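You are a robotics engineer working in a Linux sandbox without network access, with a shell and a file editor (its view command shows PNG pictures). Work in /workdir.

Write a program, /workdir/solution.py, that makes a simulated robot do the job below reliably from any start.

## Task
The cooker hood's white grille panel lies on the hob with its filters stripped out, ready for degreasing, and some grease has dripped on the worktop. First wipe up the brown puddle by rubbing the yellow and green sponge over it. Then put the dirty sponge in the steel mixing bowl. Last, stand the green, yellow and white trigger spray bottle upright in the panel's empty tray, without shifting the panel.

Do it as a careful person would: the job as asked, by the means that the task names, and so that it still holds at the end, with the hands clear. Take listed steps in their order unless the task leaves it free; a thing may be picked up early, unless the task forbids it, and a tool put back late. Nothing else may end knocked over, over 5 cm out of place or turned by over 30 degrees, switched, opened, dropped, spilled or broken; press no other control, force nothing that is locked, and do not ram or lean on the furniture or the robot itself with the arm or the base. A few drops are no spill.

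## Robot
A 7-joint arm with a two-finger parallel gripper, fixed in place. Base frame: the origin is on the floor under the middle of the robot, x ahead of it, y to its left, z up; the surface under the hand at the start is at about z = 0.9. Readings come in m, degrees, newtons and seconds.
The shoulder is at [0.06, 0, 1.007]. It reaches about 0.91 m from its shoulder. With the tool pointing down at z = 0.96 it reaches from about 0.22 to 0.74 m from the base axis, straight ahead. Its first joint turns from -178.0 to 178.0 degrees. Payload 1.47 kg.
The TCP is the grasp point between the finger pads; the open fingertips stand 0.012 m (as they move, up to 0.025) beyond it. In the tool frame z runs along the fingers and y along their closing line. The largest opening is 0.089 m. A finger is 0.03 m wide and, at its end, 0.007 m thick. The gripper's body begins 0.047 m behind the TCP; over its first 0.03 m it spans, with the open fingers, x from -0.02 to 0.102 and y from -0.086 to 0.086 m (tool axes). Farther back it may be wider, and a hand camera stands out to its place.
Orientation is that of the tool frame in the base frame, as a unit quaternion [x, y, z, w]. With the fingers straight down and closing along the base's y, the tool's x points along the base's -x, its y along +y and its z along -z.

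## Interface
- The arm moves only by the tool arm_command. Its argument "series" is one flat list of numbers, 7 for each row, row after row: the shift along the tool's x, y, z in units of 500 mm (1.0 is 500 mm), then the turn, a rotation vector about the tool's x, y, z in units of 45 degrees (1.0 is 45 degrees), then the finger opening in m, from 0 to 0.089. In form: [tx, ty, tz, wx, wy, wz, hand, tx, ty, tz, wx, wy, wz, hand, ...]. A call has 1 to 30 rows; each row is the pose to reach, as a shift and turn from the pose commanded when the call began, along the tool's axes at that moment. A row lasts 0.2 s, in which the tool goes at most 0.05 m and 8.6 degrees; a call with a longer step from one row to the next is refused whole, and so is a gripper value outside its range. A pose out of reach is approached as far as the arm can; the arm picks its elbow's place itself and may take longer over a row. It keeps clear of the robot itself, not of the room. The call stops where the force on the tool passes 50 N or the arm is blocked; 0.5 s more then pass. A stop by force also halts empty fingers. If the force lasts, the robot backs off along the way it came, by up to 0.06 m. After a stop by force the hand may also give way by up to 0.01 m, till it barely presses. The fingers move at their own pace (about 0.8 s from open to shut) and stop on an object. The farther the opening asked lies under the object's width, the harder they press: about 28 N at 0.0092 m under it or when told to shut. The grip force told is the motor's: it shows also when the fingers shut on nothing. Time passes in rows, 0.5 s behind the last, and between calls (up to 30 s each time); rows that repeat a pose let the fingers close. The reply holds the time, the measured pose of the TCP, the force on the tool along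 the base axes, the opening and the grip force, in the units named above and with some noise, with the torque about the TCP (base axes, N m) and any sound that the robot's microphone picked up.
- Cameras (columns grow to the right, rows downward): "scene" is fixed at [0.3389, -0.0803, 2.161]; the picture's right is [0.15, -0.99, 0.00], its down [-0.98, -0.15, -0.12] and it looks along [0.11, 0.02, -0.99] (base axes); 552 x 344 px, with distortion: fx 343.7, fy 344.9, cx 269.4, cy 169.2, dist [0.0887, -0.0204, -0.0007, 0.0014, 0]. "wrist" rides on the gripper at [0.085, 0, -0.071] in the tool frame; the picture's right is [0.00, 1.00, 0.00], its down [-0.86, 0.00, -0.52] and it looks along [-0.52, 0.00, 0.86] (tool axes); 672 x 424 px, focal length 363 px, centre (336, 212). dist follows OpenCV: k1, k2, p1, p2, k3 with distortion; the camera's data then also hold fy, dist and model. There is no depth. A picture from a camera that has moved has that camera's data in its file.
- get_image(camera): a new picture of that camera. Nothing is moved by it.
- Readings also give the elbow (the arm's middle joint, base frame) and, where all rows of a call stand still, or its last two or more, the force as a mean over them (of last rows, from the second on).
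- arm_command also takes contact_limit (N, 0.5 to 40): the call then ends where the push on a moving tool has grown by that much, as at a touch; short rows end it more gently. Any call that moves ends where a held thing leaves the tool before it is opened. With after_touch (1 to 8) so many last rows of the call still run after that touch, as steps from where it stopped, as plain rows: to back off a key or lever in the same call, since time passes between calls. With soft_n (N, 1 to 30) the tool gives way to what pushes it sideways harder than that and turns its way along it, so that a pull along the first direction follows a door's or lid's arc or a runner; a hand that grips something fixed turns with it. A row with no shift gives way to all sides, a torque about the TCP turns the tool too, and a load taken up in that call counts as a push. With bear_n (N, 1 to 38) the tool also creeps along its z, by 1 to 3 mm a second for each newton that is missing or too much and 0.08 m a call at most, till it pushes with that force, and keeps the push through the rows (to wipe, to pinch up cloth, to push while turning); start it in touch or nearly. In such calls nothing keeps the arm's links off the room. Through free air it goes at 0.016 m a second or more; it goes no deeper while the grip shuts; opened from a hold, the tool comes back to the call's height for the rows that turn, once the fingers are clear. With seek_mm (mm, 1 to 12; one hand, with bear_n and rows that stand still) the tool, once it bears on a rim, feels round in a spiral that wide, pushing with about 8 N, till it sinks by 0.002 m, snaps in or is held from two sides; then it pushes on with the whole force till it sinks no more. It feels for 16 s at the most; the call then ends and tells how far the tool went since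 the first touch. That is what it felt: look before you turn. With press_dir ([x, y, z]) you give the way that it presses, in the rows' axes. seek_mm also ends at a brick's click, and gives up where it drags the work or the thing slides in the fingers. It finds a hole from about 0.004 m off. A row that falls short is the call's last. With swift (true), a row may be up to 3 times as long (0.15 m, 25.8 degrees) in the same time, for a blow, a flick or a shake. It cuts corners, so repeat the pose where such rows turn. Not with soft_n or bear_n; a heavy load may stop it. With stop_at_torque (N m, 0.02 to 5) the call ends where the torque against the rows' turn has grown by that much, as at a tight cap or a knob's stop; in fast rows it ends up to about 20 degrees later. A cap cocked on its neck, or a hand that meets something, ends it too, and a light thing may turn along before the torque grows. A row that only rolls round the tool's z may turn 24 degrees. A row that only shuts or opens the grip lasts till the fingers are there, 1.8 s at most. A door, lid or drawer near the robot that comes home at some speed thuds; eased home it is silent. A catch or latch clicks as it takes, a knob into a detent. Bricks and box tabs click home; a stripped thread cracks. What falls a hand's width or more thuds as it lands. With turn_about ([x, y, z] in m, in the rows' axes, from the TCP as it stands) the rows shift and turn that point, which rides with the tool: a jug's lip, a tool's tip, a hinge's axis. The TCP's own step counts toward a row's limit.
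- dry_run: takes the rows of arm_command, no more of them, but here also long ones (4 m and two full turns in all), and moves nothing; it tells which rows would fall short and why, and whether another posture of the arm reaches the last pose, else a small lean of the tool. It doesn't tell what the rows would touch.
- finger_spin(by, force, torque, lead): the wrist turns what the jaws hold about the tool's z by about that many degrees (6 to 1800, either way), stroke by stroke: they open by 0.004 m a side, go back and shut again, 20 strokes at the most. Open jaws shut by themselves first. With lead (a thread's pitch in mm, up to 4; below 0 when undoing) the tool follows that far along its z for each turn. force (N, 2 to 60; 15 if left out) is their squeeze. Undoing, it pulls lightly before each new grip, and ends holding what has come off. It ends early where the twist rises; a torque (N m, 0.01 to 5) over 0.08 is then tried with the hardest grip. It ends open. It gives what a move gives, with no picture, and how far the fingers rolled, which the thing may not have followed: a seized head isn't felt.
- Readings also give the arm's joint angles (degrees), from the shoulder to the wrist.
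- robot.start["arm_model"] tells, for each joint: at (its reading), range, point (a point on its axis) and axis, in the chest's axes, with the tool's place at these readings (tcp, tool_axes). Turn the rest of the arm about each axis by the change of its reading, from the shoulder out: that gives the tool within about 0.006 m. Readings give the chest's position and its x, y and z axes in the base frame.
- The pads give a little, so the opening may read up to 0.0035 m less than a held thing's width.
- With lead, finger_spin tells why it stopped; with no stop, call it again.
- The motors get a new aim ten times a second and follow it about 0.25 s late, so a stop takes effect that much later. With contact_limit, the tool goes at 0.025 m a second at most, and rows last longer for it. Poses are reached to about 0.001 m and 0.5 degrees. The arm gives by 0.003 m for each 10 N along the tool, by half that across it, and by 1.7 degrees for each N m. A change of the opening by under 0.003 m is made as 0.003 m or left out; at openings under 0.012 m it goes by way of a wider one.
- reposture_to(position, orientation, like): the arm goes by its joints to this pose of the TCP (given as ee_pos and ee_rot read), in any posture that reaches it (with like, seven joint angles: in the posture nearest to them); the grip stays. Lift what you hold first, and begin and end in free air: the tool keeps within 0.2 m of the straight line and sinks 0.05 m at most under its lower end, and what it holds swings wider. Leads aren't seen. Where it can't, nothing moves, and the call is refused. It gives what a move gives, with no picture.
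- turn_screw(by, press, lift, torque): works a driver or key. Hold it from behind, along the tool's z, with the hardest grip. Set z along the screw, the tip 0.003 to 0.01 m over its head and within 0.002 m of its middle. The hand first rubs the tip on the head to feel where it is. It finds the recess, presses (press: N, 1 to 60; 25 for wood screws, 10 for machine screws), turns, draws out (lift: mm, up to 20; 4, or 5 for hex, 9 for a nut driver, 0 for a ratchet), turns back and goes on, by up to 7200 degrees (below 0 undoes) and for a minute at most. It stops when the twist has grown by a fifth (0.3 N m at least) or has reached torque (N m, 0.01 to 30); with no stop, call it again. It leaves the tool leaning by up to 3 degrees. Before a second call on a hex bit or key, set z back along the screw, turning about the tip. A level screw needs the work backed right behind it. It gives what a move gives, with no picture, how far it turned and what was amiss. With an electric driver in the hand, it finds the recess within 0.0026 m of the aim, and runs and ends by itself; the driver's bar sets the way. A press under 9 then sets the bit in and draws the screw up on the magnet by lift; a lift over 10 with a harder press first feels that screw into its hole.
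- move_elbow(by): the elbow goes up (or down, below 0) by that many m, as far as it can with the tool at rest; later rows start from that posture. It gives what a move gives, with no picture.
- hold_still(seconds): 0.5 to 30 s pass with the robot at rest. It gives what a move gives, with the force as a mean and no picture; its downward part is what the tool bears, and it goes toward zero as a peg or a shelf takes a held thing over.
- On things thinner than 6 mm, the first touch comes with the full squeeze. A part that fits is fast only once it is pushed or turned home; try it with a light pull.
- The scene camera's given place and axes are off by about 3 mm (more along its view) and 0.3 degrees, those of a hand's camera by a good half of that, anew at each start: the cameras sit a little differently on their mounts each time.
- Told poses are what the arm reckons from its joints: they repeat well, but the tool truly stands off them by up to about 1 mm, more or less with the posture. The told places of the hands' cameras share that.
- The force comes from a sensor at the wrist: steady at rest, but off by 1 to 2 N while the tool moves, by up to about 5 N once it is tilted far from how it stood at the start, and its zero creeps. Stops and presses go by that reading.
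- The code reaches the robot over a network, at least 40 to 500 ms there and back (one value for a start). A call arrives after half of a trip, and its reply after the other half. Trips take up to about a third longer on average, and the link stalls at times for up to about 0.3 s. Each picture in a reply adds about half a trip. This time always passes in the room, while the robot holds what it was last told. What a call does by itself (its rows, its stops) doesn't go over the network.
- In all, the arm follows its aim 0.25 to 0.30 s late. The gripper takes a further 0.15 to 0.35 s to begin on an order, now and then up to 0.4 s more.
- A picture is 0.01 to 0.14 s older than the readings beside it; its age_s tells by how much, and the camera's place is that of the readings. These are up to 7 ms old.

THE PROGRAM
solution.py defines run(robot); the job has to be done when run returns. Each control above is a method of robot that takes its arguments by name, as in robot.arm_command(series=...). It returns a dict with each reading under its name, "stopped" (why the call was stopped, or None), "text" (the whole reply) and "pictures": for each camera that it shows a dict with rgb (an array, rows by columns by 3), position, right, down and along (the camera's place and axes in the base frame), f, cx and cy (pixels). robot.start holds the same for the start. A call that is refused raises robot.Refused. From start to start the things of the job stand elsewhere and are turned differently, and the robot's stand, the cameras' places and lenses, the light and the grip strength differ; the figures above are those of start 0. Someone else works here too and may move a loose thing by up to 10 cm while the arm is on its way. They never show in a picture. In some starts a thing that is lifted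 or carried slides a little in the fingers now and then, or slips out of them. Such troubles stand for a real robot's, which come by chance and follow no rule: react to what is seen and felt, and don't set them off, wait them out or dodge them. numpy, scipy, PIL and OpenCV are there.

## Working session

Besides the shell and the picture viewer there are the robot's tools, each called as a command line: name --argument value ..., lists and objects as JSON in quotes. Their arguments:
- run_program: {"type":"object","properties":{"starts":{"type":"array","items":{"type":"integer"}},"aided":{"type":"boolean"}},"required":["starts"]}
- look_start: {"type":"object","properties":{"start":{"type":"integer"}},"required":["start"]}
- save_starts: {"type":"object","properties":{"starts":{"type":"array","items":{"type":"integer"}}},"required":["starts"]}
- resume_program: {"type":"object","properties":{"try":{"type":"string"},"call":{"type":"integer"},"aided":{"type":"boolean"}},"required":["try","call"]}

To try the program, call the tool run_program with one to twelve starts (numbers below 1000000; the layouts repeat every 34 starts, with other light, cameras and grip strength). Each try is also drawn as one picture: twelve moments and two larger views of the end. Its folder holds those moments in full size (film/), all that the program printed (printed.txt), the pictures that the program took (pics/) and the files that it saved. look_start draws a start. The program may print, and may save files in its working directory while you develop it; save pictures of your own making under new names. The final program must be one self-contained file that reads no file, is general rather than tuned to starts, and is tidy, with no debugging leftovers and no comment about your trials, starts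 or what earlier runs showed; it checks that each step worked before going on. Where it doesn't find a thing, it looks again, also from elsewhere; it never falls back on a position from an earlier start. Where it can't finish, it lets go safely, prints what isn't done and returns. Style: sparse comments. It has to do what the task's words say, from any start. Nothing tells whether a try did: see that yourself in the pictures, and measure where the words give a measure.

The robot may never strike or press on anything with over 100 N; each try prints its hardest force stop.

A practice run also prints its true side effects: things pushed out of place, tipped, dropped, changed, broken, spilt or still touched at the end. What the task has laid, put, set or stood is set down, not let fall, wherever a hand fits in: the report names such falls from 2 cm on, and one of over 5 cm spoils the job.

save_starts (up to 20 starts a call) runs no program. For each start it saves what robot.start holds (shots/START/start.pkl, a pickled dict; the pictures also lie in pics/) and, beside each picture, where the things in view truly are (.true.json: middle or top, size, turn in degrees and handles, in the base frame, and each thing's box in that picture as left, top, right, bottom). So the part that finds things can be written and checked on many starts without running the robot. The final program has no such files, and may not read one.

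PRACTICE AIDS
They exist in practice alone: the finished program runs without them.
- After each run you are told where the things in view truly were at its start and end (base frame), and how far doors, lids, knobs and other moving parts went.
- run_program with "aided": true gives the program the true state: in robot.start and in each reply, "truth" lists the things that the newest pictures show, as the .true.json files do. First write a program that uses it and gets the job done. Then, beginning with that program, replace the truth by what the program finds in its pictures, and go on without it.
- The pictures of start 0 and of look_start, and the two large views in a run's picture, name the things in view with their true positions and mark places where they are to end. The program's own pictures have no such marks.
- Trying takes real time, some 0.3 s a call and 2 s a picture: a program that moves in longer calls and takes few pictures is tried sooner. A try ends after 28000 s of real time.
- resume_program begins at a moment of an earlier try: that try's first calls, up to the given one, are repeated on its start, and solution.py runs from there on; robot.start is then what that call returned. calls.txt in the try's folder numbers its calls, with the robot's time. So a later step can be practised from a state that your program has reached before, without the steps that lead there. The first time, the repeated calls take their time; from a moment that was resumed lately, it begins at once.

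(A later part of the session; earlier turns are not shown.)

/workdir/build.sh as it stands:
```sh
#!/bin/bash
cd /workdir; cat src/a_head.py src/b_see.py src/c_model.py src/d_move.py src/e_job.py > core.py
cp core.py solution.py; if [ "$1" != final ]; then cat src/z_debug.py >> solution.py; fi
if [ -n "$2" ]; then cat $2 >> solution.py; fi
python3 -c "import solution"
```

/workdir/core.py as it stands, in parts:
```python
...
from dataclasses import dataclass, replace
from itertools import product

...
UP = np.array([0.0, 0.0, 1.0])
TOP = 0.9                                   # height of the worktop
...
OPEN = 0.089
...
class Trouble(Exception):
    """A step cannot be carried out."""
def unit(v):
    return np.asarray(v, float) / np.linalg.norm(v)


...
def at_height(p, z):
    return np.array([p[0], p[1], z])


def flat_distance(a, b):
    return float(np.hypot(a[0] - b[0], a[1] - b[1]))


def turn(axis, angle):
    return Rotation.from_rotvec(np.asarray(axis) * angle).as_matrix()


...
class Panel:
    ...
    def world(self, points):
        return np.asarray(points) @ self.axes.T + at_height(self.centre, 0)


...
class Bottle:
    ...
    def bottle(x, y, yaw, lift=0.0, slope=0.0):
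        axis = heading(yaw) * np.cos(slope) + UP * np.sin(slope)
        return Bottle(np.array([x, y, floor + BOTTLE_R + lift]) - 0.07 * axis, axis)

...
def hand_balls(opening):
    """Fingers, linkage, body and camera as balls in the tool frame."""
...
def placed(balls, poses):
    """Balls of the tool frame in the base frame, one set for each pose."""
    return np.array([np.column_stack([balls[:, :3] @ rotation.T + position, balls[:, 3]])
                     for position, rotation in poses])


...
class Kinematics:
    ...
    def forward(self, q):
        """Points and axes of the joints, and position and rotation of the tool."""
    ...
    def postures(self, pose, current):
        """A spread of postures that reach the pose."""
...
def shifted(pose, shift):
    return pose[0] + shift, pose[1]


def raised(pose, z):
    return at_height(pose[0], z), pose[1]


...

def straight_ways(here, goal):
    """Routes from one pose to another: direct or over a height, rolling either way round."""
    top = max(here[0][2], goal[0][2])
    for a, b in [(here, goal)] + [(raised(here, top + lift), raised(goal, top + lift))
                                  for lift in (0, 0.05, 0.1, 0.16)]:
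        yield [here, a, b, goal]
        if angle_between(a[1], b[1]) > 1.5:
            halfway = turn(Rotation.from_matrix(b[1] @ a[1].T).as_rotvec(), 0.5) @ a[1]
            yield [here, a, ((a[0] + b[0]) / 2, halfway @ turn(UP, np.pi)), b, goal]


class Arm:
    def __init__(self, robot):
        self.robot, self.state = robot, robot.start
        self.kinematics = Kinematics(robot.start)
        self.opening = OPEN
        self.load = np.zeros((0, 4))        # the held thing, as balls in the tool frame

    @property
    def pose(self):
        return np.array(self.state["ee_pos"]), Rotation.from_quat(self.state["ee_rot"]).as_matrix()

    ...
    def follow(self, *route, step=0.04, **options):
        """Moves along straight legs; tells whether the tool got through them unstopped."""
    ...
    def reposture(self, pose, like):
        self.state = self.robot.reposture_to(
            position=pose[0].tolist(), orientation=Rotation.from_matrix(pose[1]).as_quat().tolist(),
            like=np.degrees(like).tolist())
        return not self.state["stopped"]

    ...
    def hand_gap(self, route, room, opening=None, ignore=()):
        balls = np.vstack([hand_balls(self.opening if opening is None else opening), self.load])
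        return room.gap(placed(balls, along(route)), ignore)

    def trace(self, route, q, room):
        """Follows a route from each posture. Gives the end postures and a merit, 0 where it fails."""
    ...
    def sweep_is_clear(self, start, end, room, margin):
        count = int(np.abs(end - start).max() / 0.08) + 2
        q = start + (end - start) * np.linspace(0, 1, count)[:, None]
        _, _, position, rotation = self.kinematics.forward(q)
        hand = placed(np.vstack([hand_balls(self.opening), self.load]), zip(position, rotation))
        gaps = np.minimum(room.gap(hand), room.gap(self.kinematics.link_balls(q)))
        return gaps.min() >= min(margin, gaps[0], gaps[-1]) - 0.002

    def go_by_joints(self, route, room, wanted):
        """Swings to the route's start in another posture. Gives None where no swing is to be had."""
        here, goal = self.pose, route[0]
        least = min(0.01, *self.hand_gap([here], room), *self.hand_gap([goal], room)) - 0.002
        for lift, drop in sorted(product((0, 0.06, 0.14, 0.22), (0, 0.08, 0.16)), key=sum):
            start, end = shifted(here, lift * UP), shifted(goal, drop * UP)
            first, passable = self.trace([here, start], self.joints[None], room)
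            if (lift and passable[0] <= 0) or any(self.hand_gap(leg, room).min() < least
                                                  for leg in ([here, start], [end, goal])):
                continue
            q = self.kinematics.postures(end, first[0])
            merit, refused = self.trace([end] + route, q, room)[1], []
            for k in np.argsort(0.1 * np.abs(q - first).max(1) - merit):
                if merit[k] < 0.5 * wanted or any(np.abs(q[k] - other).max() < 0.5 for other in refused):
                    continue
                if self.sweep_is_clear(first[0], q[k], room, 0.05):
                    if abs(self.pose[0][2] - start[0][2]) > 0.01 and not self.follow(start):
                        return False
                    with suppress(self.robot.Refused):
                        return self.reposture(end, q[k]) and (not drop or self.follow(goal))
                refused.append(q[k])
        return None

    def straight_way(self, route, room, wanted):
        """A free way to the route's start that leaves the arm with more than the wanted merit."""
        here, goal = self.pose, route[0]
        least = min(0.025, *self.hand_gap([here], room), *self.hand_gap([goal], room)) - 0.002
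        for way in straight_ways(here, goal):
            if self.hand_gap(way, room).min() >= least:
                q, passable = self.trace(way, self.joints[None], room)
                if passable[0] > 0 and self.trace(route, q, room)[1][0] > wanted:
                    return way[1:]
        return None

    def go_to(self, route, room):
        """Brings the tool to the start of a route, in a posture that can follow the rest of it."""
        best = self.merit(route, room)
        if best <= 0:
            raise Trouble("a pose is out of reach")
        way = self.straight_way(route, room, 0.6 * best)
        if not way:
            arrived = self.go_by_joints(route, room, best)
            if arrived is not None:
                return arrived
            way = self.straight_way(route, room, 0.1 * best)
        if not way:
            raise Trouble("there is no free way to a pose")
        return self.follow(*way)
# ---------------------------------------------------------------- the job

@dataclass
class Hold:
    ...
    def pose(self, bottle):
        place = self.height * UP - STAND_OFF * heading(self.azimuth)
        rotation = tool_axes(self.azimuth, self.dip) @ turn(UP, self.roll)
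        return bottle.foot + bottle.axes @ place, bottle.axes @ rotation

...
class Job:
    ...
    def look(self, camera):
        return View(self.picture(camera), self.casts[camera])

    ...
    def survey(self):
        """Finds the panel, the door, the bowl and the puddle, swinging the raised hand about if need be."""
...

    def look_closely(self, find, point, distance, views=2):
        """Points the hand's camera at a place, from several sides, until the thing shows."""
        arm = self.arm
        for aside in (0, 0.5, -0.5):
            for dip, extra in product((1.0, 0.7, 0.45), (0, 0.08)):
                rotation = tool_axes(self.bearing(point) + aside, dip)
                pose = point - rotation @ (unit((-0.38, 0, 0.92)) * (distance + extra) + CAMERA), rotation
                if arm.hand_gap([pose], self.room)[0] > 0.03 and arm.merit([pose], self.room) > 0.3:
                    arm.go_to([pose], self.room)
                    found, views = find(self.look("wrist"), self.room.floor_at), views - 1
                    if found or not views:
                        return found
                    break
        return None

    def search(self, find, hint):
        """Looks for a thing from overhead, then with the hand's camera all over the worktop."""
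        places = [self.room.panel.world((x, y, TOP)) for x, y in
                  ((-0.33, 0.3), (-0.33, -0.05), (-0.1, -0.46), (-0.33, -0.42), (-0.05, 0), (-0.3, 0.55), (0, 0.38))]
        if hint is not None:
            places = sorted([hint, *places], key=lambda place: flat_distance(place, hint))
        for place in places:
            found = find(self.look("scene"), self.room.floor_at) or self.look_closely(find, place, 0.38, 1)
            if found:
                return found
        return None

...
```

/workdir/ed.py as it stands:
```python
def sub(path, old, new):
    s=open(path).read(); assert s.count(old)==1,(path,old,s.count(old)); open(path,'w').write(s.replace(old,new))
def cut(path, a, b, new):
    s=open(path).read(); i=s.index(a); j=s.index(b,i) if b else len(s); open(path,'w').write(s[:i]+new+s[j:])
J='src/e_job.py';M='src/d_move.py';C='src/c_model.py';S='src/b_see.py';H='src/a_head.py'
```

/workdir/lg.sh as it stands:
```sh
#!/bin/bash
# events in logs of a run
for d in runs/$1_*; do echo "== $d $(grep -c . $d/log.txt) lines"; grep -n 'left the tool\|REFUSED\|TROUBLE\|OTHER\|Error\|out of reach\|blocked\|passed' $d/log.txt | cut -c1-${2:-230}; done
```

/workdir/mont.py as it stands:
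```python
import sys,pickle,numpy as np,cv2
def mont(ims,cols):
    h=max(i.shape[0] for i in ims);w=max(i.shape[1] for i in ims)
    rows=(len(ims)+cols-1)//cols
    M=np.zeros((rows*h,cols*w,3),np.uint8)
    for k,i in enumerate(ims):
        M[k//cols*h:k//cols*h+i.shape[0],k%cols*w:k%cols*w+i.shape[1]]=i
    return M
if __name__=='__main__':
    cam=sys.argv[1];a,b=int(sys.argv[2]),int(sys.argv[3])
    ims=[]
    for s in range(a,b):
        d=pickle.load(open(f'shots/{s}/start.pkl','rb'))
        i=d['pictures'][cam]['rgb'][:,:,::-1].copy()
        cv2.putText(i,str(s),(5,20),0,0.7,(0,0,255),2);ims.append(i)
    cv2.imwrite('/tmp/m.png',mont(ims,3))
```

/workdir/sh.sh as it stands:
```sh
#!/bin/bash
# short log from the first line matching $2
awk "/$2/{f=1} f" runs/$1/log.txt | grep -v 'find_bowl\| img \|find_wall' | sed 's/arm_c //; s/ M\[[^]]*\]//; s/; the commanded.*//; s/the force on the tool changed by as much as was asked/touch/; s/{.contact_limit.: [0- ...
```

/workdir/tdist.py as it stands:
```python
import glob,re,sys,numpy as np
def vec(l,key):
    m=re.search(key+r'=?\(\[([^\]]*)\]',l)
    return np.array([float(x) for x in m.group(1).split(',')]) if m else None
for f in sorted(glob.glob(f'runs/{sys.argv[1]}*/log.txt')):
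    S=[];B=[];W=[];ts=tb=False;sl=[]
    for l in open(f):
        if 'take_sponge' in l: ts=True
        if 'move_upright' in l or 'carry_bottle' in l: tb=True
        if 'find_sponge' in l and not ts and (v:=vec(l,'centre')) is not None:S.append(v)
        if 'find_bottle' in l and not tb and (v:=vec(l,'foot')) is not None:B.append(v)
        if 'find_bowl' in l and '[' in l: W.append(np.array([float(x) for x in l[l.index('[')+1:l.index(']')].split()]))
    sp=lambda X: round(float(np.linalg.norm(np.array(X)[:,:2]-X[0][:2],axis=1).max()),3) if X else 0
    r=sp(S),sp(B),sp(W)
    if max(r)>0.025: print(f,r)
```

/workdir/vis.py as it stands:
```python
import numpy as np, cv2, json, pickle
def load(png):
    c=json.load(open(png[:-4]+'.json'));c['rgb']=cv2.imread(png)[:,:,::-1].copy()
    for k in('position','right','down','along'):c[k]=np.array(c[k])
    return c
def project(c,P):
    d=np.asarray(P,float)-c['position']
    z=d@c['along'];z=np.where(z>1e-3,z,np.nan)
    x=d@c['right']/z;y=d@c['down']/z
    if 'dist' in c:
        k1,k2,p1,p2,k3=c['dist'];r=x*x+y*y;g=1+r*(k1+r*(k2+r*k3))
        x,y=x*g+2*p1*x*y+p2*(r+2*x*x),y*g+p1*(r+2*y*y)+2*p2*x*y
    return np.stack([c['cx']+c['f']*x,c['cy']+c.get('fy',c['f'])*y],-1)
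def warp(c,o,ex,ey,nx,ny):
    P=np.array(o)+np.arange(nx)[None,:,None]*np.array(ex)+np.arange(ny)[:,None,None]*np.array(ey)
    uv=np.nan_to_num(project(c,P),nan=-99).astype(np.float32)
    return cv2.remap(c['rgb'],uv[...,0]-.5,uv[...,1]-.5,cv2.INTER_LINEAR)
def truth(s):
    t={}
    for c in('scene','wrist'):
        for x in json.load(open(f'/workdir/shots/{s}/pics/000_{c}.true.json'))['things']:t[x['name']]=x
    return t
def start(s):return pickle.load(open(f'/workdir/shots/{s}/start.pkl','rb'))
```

```bash
cd /workdir; ./lg.sh 020 100 | grep -c REFUSED; ./lg.sh 020 | grep -v REFUSED; python3 - 020 < tdist.py; ./sh.sh 020_start65 'grease -> 0' 180 | head -14; echo; ./sh.sh 020_start66 'put_sponge_in_bowl' 180 | head -40;  ./sh.sh 020_start57 'grease -> 0' 180 | grep -v REFUSED | head -14
```

```text
28
== runs/020_start42 73 lines
== runs/020_start57 109 lines
== runs/020_start61 73 lines
== runs/020_start62 73 lines
== runs/020_start63 76 lines
== runs/020_start65 88 lines
19:9 t18.9 c0.0 arm_c drag_sponge n3  p[0.648,0.089,1.007] F[-0.5,0.1,-0.2] M[0.0,-0.07,0.0] w0.0039 g0.1 q[48,9,-43,110,17,41,-22] stopped in row 3: the held thing left the tool; the commanded pose is now the measured one 
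== runs/020_start66 86 lines
== runs/020_start67 73 lines
runs/020_start65/log.txt (0.202, 0.012, 0.011)
 find_grease -> 0 pts
35 t72.3 c0.1 go_to n11 p[0.36,-0.225,1.086] F[-0.2,0.1,-0.2] w0.0421 g7.3 q[1,-24,-30,117,-12,84,-9] 
37 t79.2 c0.0 put_sponge_in_bowl n4 CL p[0.36,-0.224,0.952] F[1.0,-0.5,1.4] w0.0424 g7.8 q[0,-21,-34,137,-13,61,-10] stopped in row 4: touch
38 t80.8 c0.0 grip n1 p[0.359,-0.224,0.951] F[-0.1,-0.1,0.2] w0.0751 g0.0 q[0,-21,-34,137,-13,61,-10] 
39 t82.9 c0.0 put_sponge_in_bowl n7 p[0.36,-0.224,1.175] F[-0.2,0.0,0.0] w0.0751 g0.0 q[1,-19,-28,99,-9,98,-12] 
 find_bottle -> Bottle(foot=[ 0.45 , -0.752, 0.9 ], axis=[0., 0., 1.], fit=(0.8069704083507379))
43 t89.0 c1.9 repos reposture n0 p[0.367,-0.592,1.076] F[-0.3,0.1,0.2] w0.0751 g0.1 q[-103,13,36,112,-61,0,-128] 
 find_bottle -> Bottle(foot=[ 0.46 , -0.758, 0.9 ], axis=[0., 0., 1.], fit=(0.9603860718742143))
45 t91.5 c0.1 close_in n6 p[0.427,-0.696,1.006] F[-0.5,0.0,-0.1] w0.0889 g0.1 q[-85,41,25,82,-71,6,-125] 
 find_bottle -> Bottle(foot=[ 0.458, -0.755, 0.9 ], axis=[0., 0., 1.], fit=(0.9517603863179123))
47 t95.8 c0.2 close_in n3 CL p[0.454,-0.746,0.971] F[-0.4,0.1,0.3] w0.0889 g0.0 q[-81,56,27,63,-66,11,-135] 
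48 t97.9 c0.0 grip n1 p[0.453,-0.746,0.971] F[-0.6,-0.1,0.4] w0.0572 g26.3 q[-81,56,27,63,-66,11,-135] 
50 t99.6 c0.1 move_upright n3 p[0.453,-0.746,0.994] F[-0.4,0.2,-4.2] w0.0572 g26.2 q[-82,55,30,63,-63,13,-138] 
51 t101.5 c0.0 move_upright n6 p[0.502,-0.682,0.995] F[-0.3,-0.1,-4.0] w0.0572 g26.8 q[-78,46,26,74,-73,11,-123] 

26 t62.8 c0.1 put_sponge_in_bowl n4 CL p[0.392,-0.133,0.943] F[0.8,0.4,1.3] w0.0424 g7.8 q[4,-22,-24,141,-10,60,-32] stopped in row 4: touch
27 t64.4 c0.0 grip n1 p[0.392,-0.133,0.943] F[0.0,0.1,0.0] w0.0744 g0.0 q[4,-22,-24,141,-10,60,-32] 
28 t66.5 c0.0 put_sponge_in_bowl n7 p[0.391,-0.136,1.176] F[-0.2,0.2,-0.1] w0.0744 g0.0 q[5,-21,-20,102,-7,98,-35] 
 find_bottle -> None
32 t70.3 c0.1 go_to n9 p[0.575,-0.351,1.167] F[-0.1,0.1,0.1] w0.0744 g0.1 q[-6,6,-31,91,4,52,-3] 
 find_bottle -> None
 find_bottle -> None
35 t72.3 c0.0 go_to n2 p[0.574,-0.351,1.168] F[0.0,0.3,0.2] w0.0744 g0.0 q[-5,5,-31,92,4,51,-2] 
 find_bottle -> None
 find_bottle -> None
38 t75.2 c0.1 go_to n7 p[0.356,-0.295,1.168] F[-0.2,0.3,0.1] w0.0744 g0.0 q[-13,-39,-22,127,-22,58,18] 
 find_bottle -> Bottle(foot=[ 0.617, -0.323, 0.9 ], axis=[0., 0., 1.], fit=(0.9573145468813948))
40 t81.3 c1.3 go_to n18 p[0.447,-0.385,1.077] F[0.2,0.3,-0.2] w0.0883 g0.2 q[-19,8,-50,108,66,78,70] 
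 find_bottle -> Bottle(foot=[ 0.609, -0.32 , 0.9 ], axis=[0., 0., 1.], fit=(0.9542400349035725))
42 t83.7 c0.1 close_in n6 p[0.543,-0.344,1.006] F[0.4,0.0,-0.1] w0.0883 g0.2 q[-14,16,-42,110,78,67,66] 
 find_bottle -> Bottle(foot=[ 0.61, -0.32, 0.9 ], axis=[0., 0., 1.], fit=(0.9594070502859369))
44 t88.1 c0.1 close_in n3 CL p[0.6,-0.324,0.971] F[0.2,0.1,0.0] w0.0883 g0.0 q[-10,23,-40,107,86,64,65] 
45 t89.7 c0.0 grip n1 p[0.601,-0.324,0.971] F[1.0,-1.0,0.9] w0.0571 g24.4 q[-10,24,-40,107,86,64,65] 
47 t91.4 c0.1 move_upright n3 p[0.6,-0.324,0.998] F[0.2,0.3,-4.4] w0.0571 g23.7 q[-10,21,-41,106,83,64,68] 
48 t92.6 c0.0 move_upright n2 p[0.6,-0.324,0.998] F[0.1,0.2,-4.4] w0.0571 g23.1 q[-10,21,-41,106,83,64,68] 
50 t94.8 c0.0 move_upright n5 p[0.6,-0.323,1.055] F[0.3,0.0,-4.6] w0.0571 g23.5 q[-8,17,-42,103,77,64,76] 
51 t101.5 c0.0 move_upright n9 CL p[0.658,-0.186,1.055] F[0.0,-0.1,-4.5] w0.0571 g24.6 q[0,14,-35,104,75,61,77] 
53 t103.1 c0.1 move_upright n2 p[0.658,-0.187,1.055] F[0.2,0.0,-4.6] w0.0571 g23.8 q[0,14,-35,104,75,61,77] 
54 t106.9 c0.0 move_upright n15 p[0.753,0.042,1.056] F[0.3,0.1,-4.7] w0.0571 g24.0 q[10,27,-26,86,76,64,80] 
55 t109.5 c0.0 set_bottle_down n6 CL p[0.753,0.042,1.019] F[0.2,-0.1,-2.7] w0.0571 g24.3 q[10,29,-24,89,78,63,76] stopped in row 6: touch
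56 t111.1 c0.0 grip n1 p[0.753,0.042,1.019] F[0.3,0.1,-0.5] w0.0888 g0.1 q[10,29,-24,88,78,63,76] 
57 t113.7 c0.0 release n9 p[0.683,-0.054,1.077] F[0.4,0.0,-0.4] w0.0888 g0.0 q[3,18,-29,95,70,73,76] 
 find_bottle -> Bottle(foot=[0.757, 0.052, 0.947], axis=[0., 0., 1.], fit=(0.8949098473456901))
 find_grease -> 0 pts
25 t54.9 c0.4 go_by_joints n3 p[0.355,0.297,1.15] F[-0.1,-0.1,0.0] w0.0412 g7.8 q[-65,20,125,96,-16,95,30] 
28 t56.6 c0.1 go_by_joints n3 p[0.355,0.298,1.09] F[-0.1,-0.2,-0.1] w0.0412 g8.1 q[-66,23,125,108,-19,86,32] 
31 t58.5 c0.1 go_by_joints n3 p[0.355,0.297,1.15] F[-0.1,-0.1,0.0] w0.0412 g7.6 q[-65,20,125,96,-16,95,30] 
34 t60.5 c0.1 go_by_joints n4 p[0.355,0.298,1.231] F[-0.3,0.1,0.2] w0.0412 g7.4 q[-59,7,112,75,-7,108,21] 
38 t62.9 c0.1 go_by_joints n5 p[0.355,0.296,1.09] F[0.1,-0.1,0.0] w0.0412 g7.7 q[-66,24,124,108,-20,87,33] 
43 t65.2 c0.1 go_by_joints n3 p[0.355,0.298,1.15] F[-0.1,-0.3,-0.1] w0.0412 g7.6 q[-65,20,124,96,-17,95,29] 
49 t67.8 c0.1 go_by_joints n4 p[0.355,0.297,1.23] F[-0.2,-0.1,-0.1] w0.0412 g7.4 q[-59,8,112,75,-8,108,22] 
59 t74.8 c0.2 go_to n21 p[0.366,-0.202,1.087] F[-0.1,-0.3,0.0] w0.0412 g7.3 q[-99,81,137,111,-59,129,-2] 
61 t82.0 c0.1 put_sponge_in_bowl n4 CL p[0.366,-0.202,0.945] F[0.7,0.2,1.5] w0.0416 g8.6 q[-107,98,124,131,-72,121,-3] stopped in row 4: touch
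62 t83.5 c0.0 grip n1 p[0.366,-0.201,0.944] F[0.0,-0.2,0.1] w0.0757 g0.1 q[-107,98,124,131,-72,121,-3] 
63 t85.7 c0.0 put_sponge_in_bowl n7 p[0.365,-0.202,1.175] F[0.2,-0.2,0.0] w0.0757 g0.0 q[-95,68,140,94,-55,134,-6] 
 find_bottle -> Bottle(foot=[ 0.588, -0.526, 0.9 ], axis=[0., 0., 1.], fit=(0.809576095889291))
67 t90.8 c2.3 go_by_joints n5 p[0.365,-0.203,1.315] F[0.0,0.0,0.0] w0.0888 g0.0 q[-81,39,130,47,-58,145,-26] 
```

```bash
cd /workdir && ls runs/020_start66/pics | tr '\n' ' '; cat mm.py | head -20; python3 mm.py 3 $(ls runs/020_start66/pics/*.png | sed -n '1p;14,21p' | head -6)
```

```text
000_scene.json 000_scene.png 000_wrist.json 000_wrist.png 001_scene.json 001_scene.png 002_scene.json 002_scene.png 004_wrist.json 004_wrist.png 013_wrist.json 013_wrist.png 014_scene.json 014_scene.png 030_wrist.json 030_wrist.png 031_scene.json 031_scene.png 033_scene.json 033_scene.png 038_wrist.json 038_wrist.png 039_scene.json 039_scene.png 040_scene.json 040_scene.png 042_wrist.json 042_wrist.png 043_scene.json 043_scene.png 045_wrist.json 045_wrist.png 046_scene.json 046_scene.png 048_wrist.json 048_wrist.png 051_wrist.json 051_wrist.png 053_wrist.json 053_wrist.png 057_wrist.json 057_wrist.png 060_wrist.json 060_wrist.png 065_wrist.json 065_wrist.png 073_scene.json 073_scene.png 074_wrist.json 074_wrist.png import sys,cv2
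from mont import mont
cols=int(sys.argv[1])
ims=[]
for f in sys.argv[2:]:
    i=cv2.imread(f);cv2.putText(i,f.split('/')[-1][:-4],(5,15),0,0.5,(0,0,255),1);ims.append(i)
cv2.imwrite('/tmp/m.png',mont(ims,cols))
```

```bash
cd /workdir && P=runs/020_start66/pics; python3 mm.py 3 $P/000_scene.png $P/040_scene.png $P/046_scene.png $P/042_wrist.png $P/045_wrist.png $P/048_wrist.png
```

```text
(no output)
```

View /tmp/m.png

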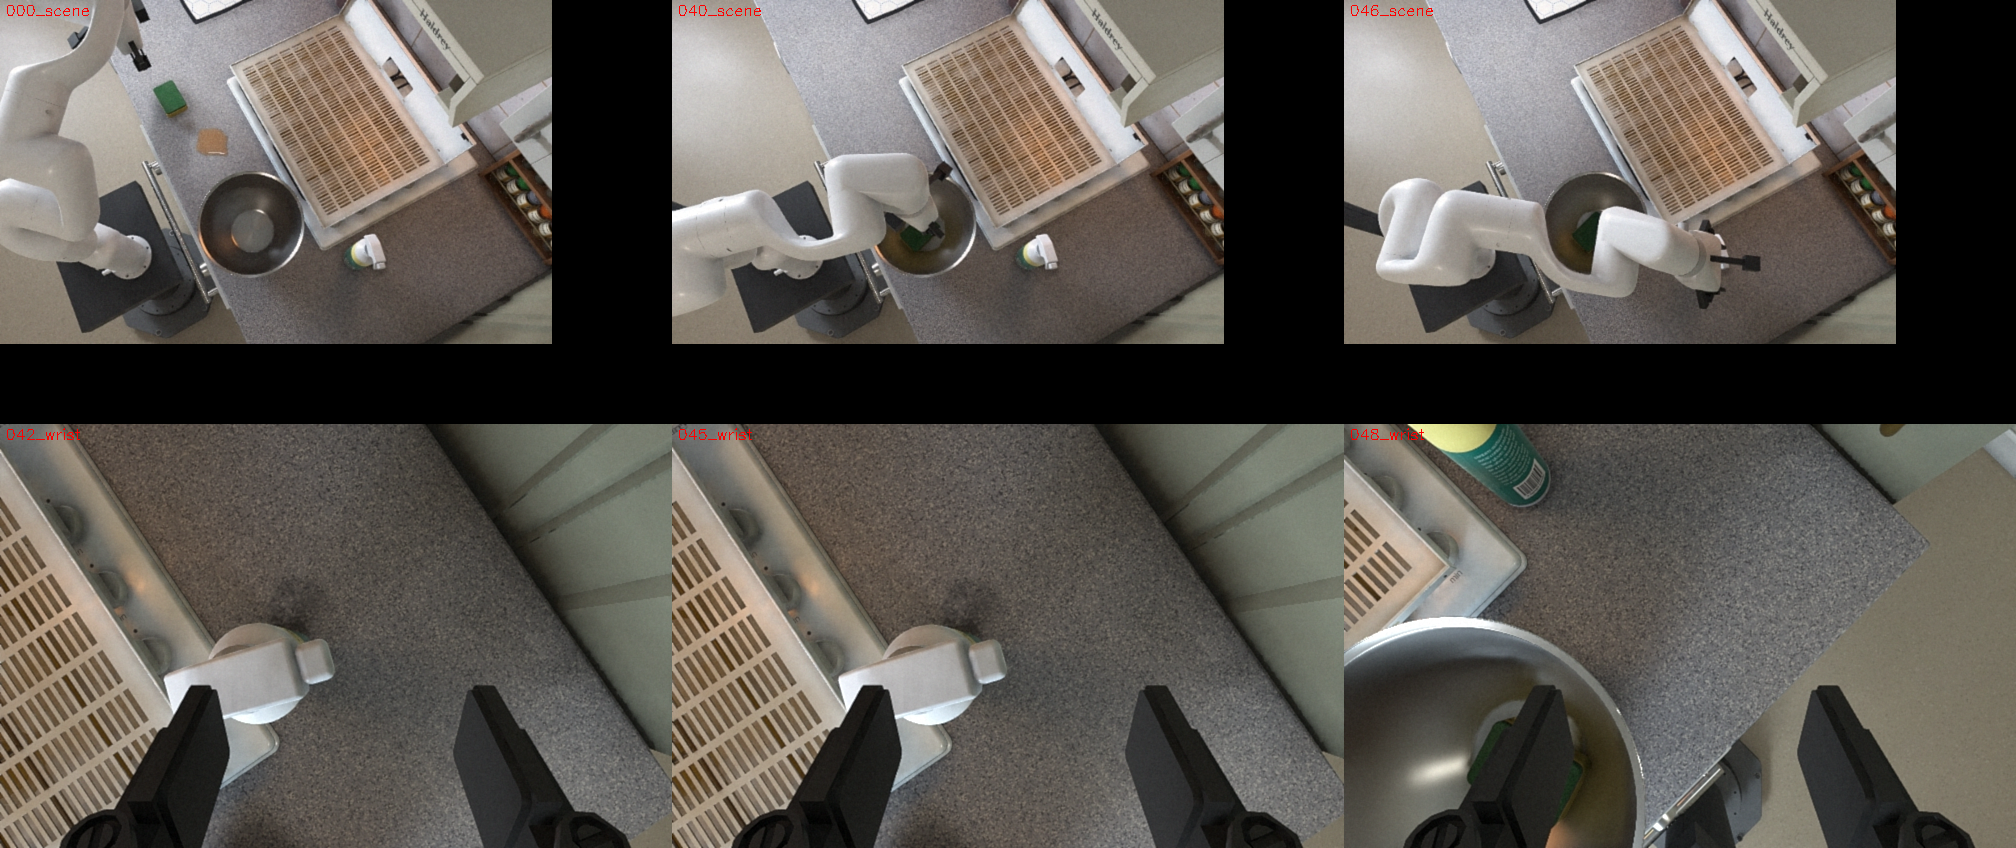

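```bash
cd /workdir && python3 - <<'E'
from ed import *
cut(M,'def straight_ways(here, goal):','class Arm:','''def straight_ways(here, goal):
    """Routes from one pose to another: direct or over a height, bowed or not, rolling either way round."""
    top = max(here[0][2], goal[0][2])
    legs = [(here, goal)] + [(raised(here, top + lift), raised(goal, top + lift)) for lift in (0, 0.05, 0.1, 0.16)]
    spin = Rotation.from_matrix(goal[1] @ here[1].T).as_rotvec()
    rolls = (0, np.pi) if np.linalg.norm(spin) > 1.5 else (0,)
    bows = (0, 0.1, -0.08) if flat_distance(here[0], goal[0]) > 0.2 else (0,)
    for bow, (a, b), roll in product(bows, legs, rolls):
        middle = (a[0] + b[0]) / 2
        middle = middle + bow * unit(at_height(middle, 0)), turn(spin, 0.5) @ here[1] @ turn(UP, roll)
        yield [here, a, middle, b, goal] if bow or roll else [here, a, b, goal]


''')
cut(M,'    def go_by_joints(self','    def straight_way(self','''    def swings(self, route, room, wanted):
        """Free ways by the joints to the route's start: the poses to swing between, and the posture."""
        here, joints, goal = self.pose, self.joints, route[0]
        least = min(0.01, *self.hand_gap([here], room), *self.hand_gap([goal], room)) - 0.002
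        for lift, drop in sorted(product((0, 0.06, 0.14, 0.22), (0, 0.08, 0.16)), key=sum):
            start, end = shifted(here, lift * UP), shifted(goal, drop * UP)
            first, passable = self.trace([here, start], joints[None], room)
            if (lift and passable[0] <= 0) or any(self.hand_gap(leg, room).min() < least
                                                  for leg in ([here, start], [end, goal])):
                continue
            q = self.kinematics.postures(end, first[0])
            merit, elbow = self.trace([end] + route, q, room)[1], self.kinematics.forward(q)[0][:, 3, 2]
            tried = []
            for k in np.argsort(0.1 * np.abs(q - first).max(1) - merit - elbow):
                if merit[k] >= wanted and all(np.abs(q[k] - other).max() > 0.4 for other in tried):
                    tried.append(q[k])
                    if self.sweep_is_clear(first[0], q[k], room, 0.05):
                        yield start, end, q[k]

''')
cut(M,'        way = self.straight_way(route, room, 0.6 * best)',None,'''        way = self.straight_way(route, room, 0.6 * best)
        if not way:
            for start, end, posture in islice(self.swings(route, room, 0.5 * best), 8):
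                if abs(self.pose[0][2] - start[0][2]) > 0.01 and not self.follow(start):
                    return False
                with suppress(self.robot.Refused):
                    return self.reposture(end, posture) and (end[0][2] == route[0][0][2] or self.follow(route[0]))
            way = self.straight_way(route, room, 0.25 * best)
        if not way:
            raise Trouble("there is no free way to a pose")
        return self.follow(*way)
''')
sub(H,'from itertools import product','from itertools import islice, product')
sub(J,'''    def look_closely(self, find, point, distance, views=2):''','''    def look_closely(self, find, point, distance, views=2, dips=(1.0, 0.7, 0.45)):''')
sub(J,'product((1.0, 0.7, 0.45), (0, 0.08))','product(dips, (0, 0.08))')
sub(J,'''        if hint is not None:
            places = sorted([hint, *places], key=lambda place: flat_distance(place, hint))
        for place in places:
            found = find(self.look("scene"), self.room.floor_at) or self.look_closely(find, place, 0.38, 1)
''','''        if hint is not None:
            places = [hint] + sorted((place for place in places if flat_distance(place, hint) > 0.08),
                                     key=lambda place: flat_distance(place, hint))
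        for place in places:
            found = find(self.look("scene"), self.room.floor_at) or self.look_closely(find, place, 0.48, 1, (0.7, 1.0))
''')
sub(J,'"""Looks for a thing from overhead, then with the hand\'s camera all over the worktop."""','"""Looks for a thing from overhead, then all over the worktop with the hand higher than the bottle."""')
E
./build.sh
cat > /tmp/t.py <<'E'
import sys,time,numpy as np,core
from core import *
from vis import start,truth
class Stub:
    Refused=type('Refused',(Exception,),{})
    def __init__(s,n): s.start=start(n)
for n in (0,2,3,12,29,31,33):
    j=Job(Stub(n));j.survey();room=j.room;room.wall=room.wall or -0.625;room.bottle=None;out=[]
    for x,y in ((-0.33, 0.3), (-0.33, -0.05), (-0.1, -0.46), (-0.33, -0.42), (-0.05, 0), (-0.3, 0.55), (0, 0.38)):
        got=[]
        def go(route,room): got.append(route[0])
        j.arm.go_to=go;j.look=lambda c:None
        j.look_closely(lambda a,b:1,room.panel.world((x,y,TOP)),0.48,1,(0.7,1.0))
        out.append('none' if not got else f"{(placed(hand_balls(OPEN),got)[0][:,2]-hand_balls(OPEN)[:,3]).min():.3f}/{np.degrees(np.arcsin(-got[0][1][2,2])):.0f}")
    print(n,out)
E
python3 - < /tmp/t.py
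```

```text
0 ['1.198/40', '1.269/40', '1.198/40', '1.198/40', '1.198/40', '1.198/40', '1.198/40']
2 ['1.198/40', '1.198/40', '1.198/40', '1.198/40', '1.198/40', '1.198/40', '1.198/40']
3 ['1.198/40', '1.198/40', '1.198/40', '1.269/40', '1.198/40', '1.198/40', '1.198/40']
12 ['1.198/40', '1.198/40', '1.198/40', '1.198/40', '1.198/40', '1.198/40', '1.198/40']
29 ['1.198/40', '1.198/40', '1.198/40', '1.198/40', '1.198/40', '1.198/40', '1.198/40']
31 ['1.198/40', '1.198/40', '1.198/40', '1.198/40', '1.198/40', '1.198/40', '1.198/40']
33 ['1.198/40', '1.198/40', '1.198/40', '1.198/40', '1.198/40', '1.198/40', '1.198/40']
```

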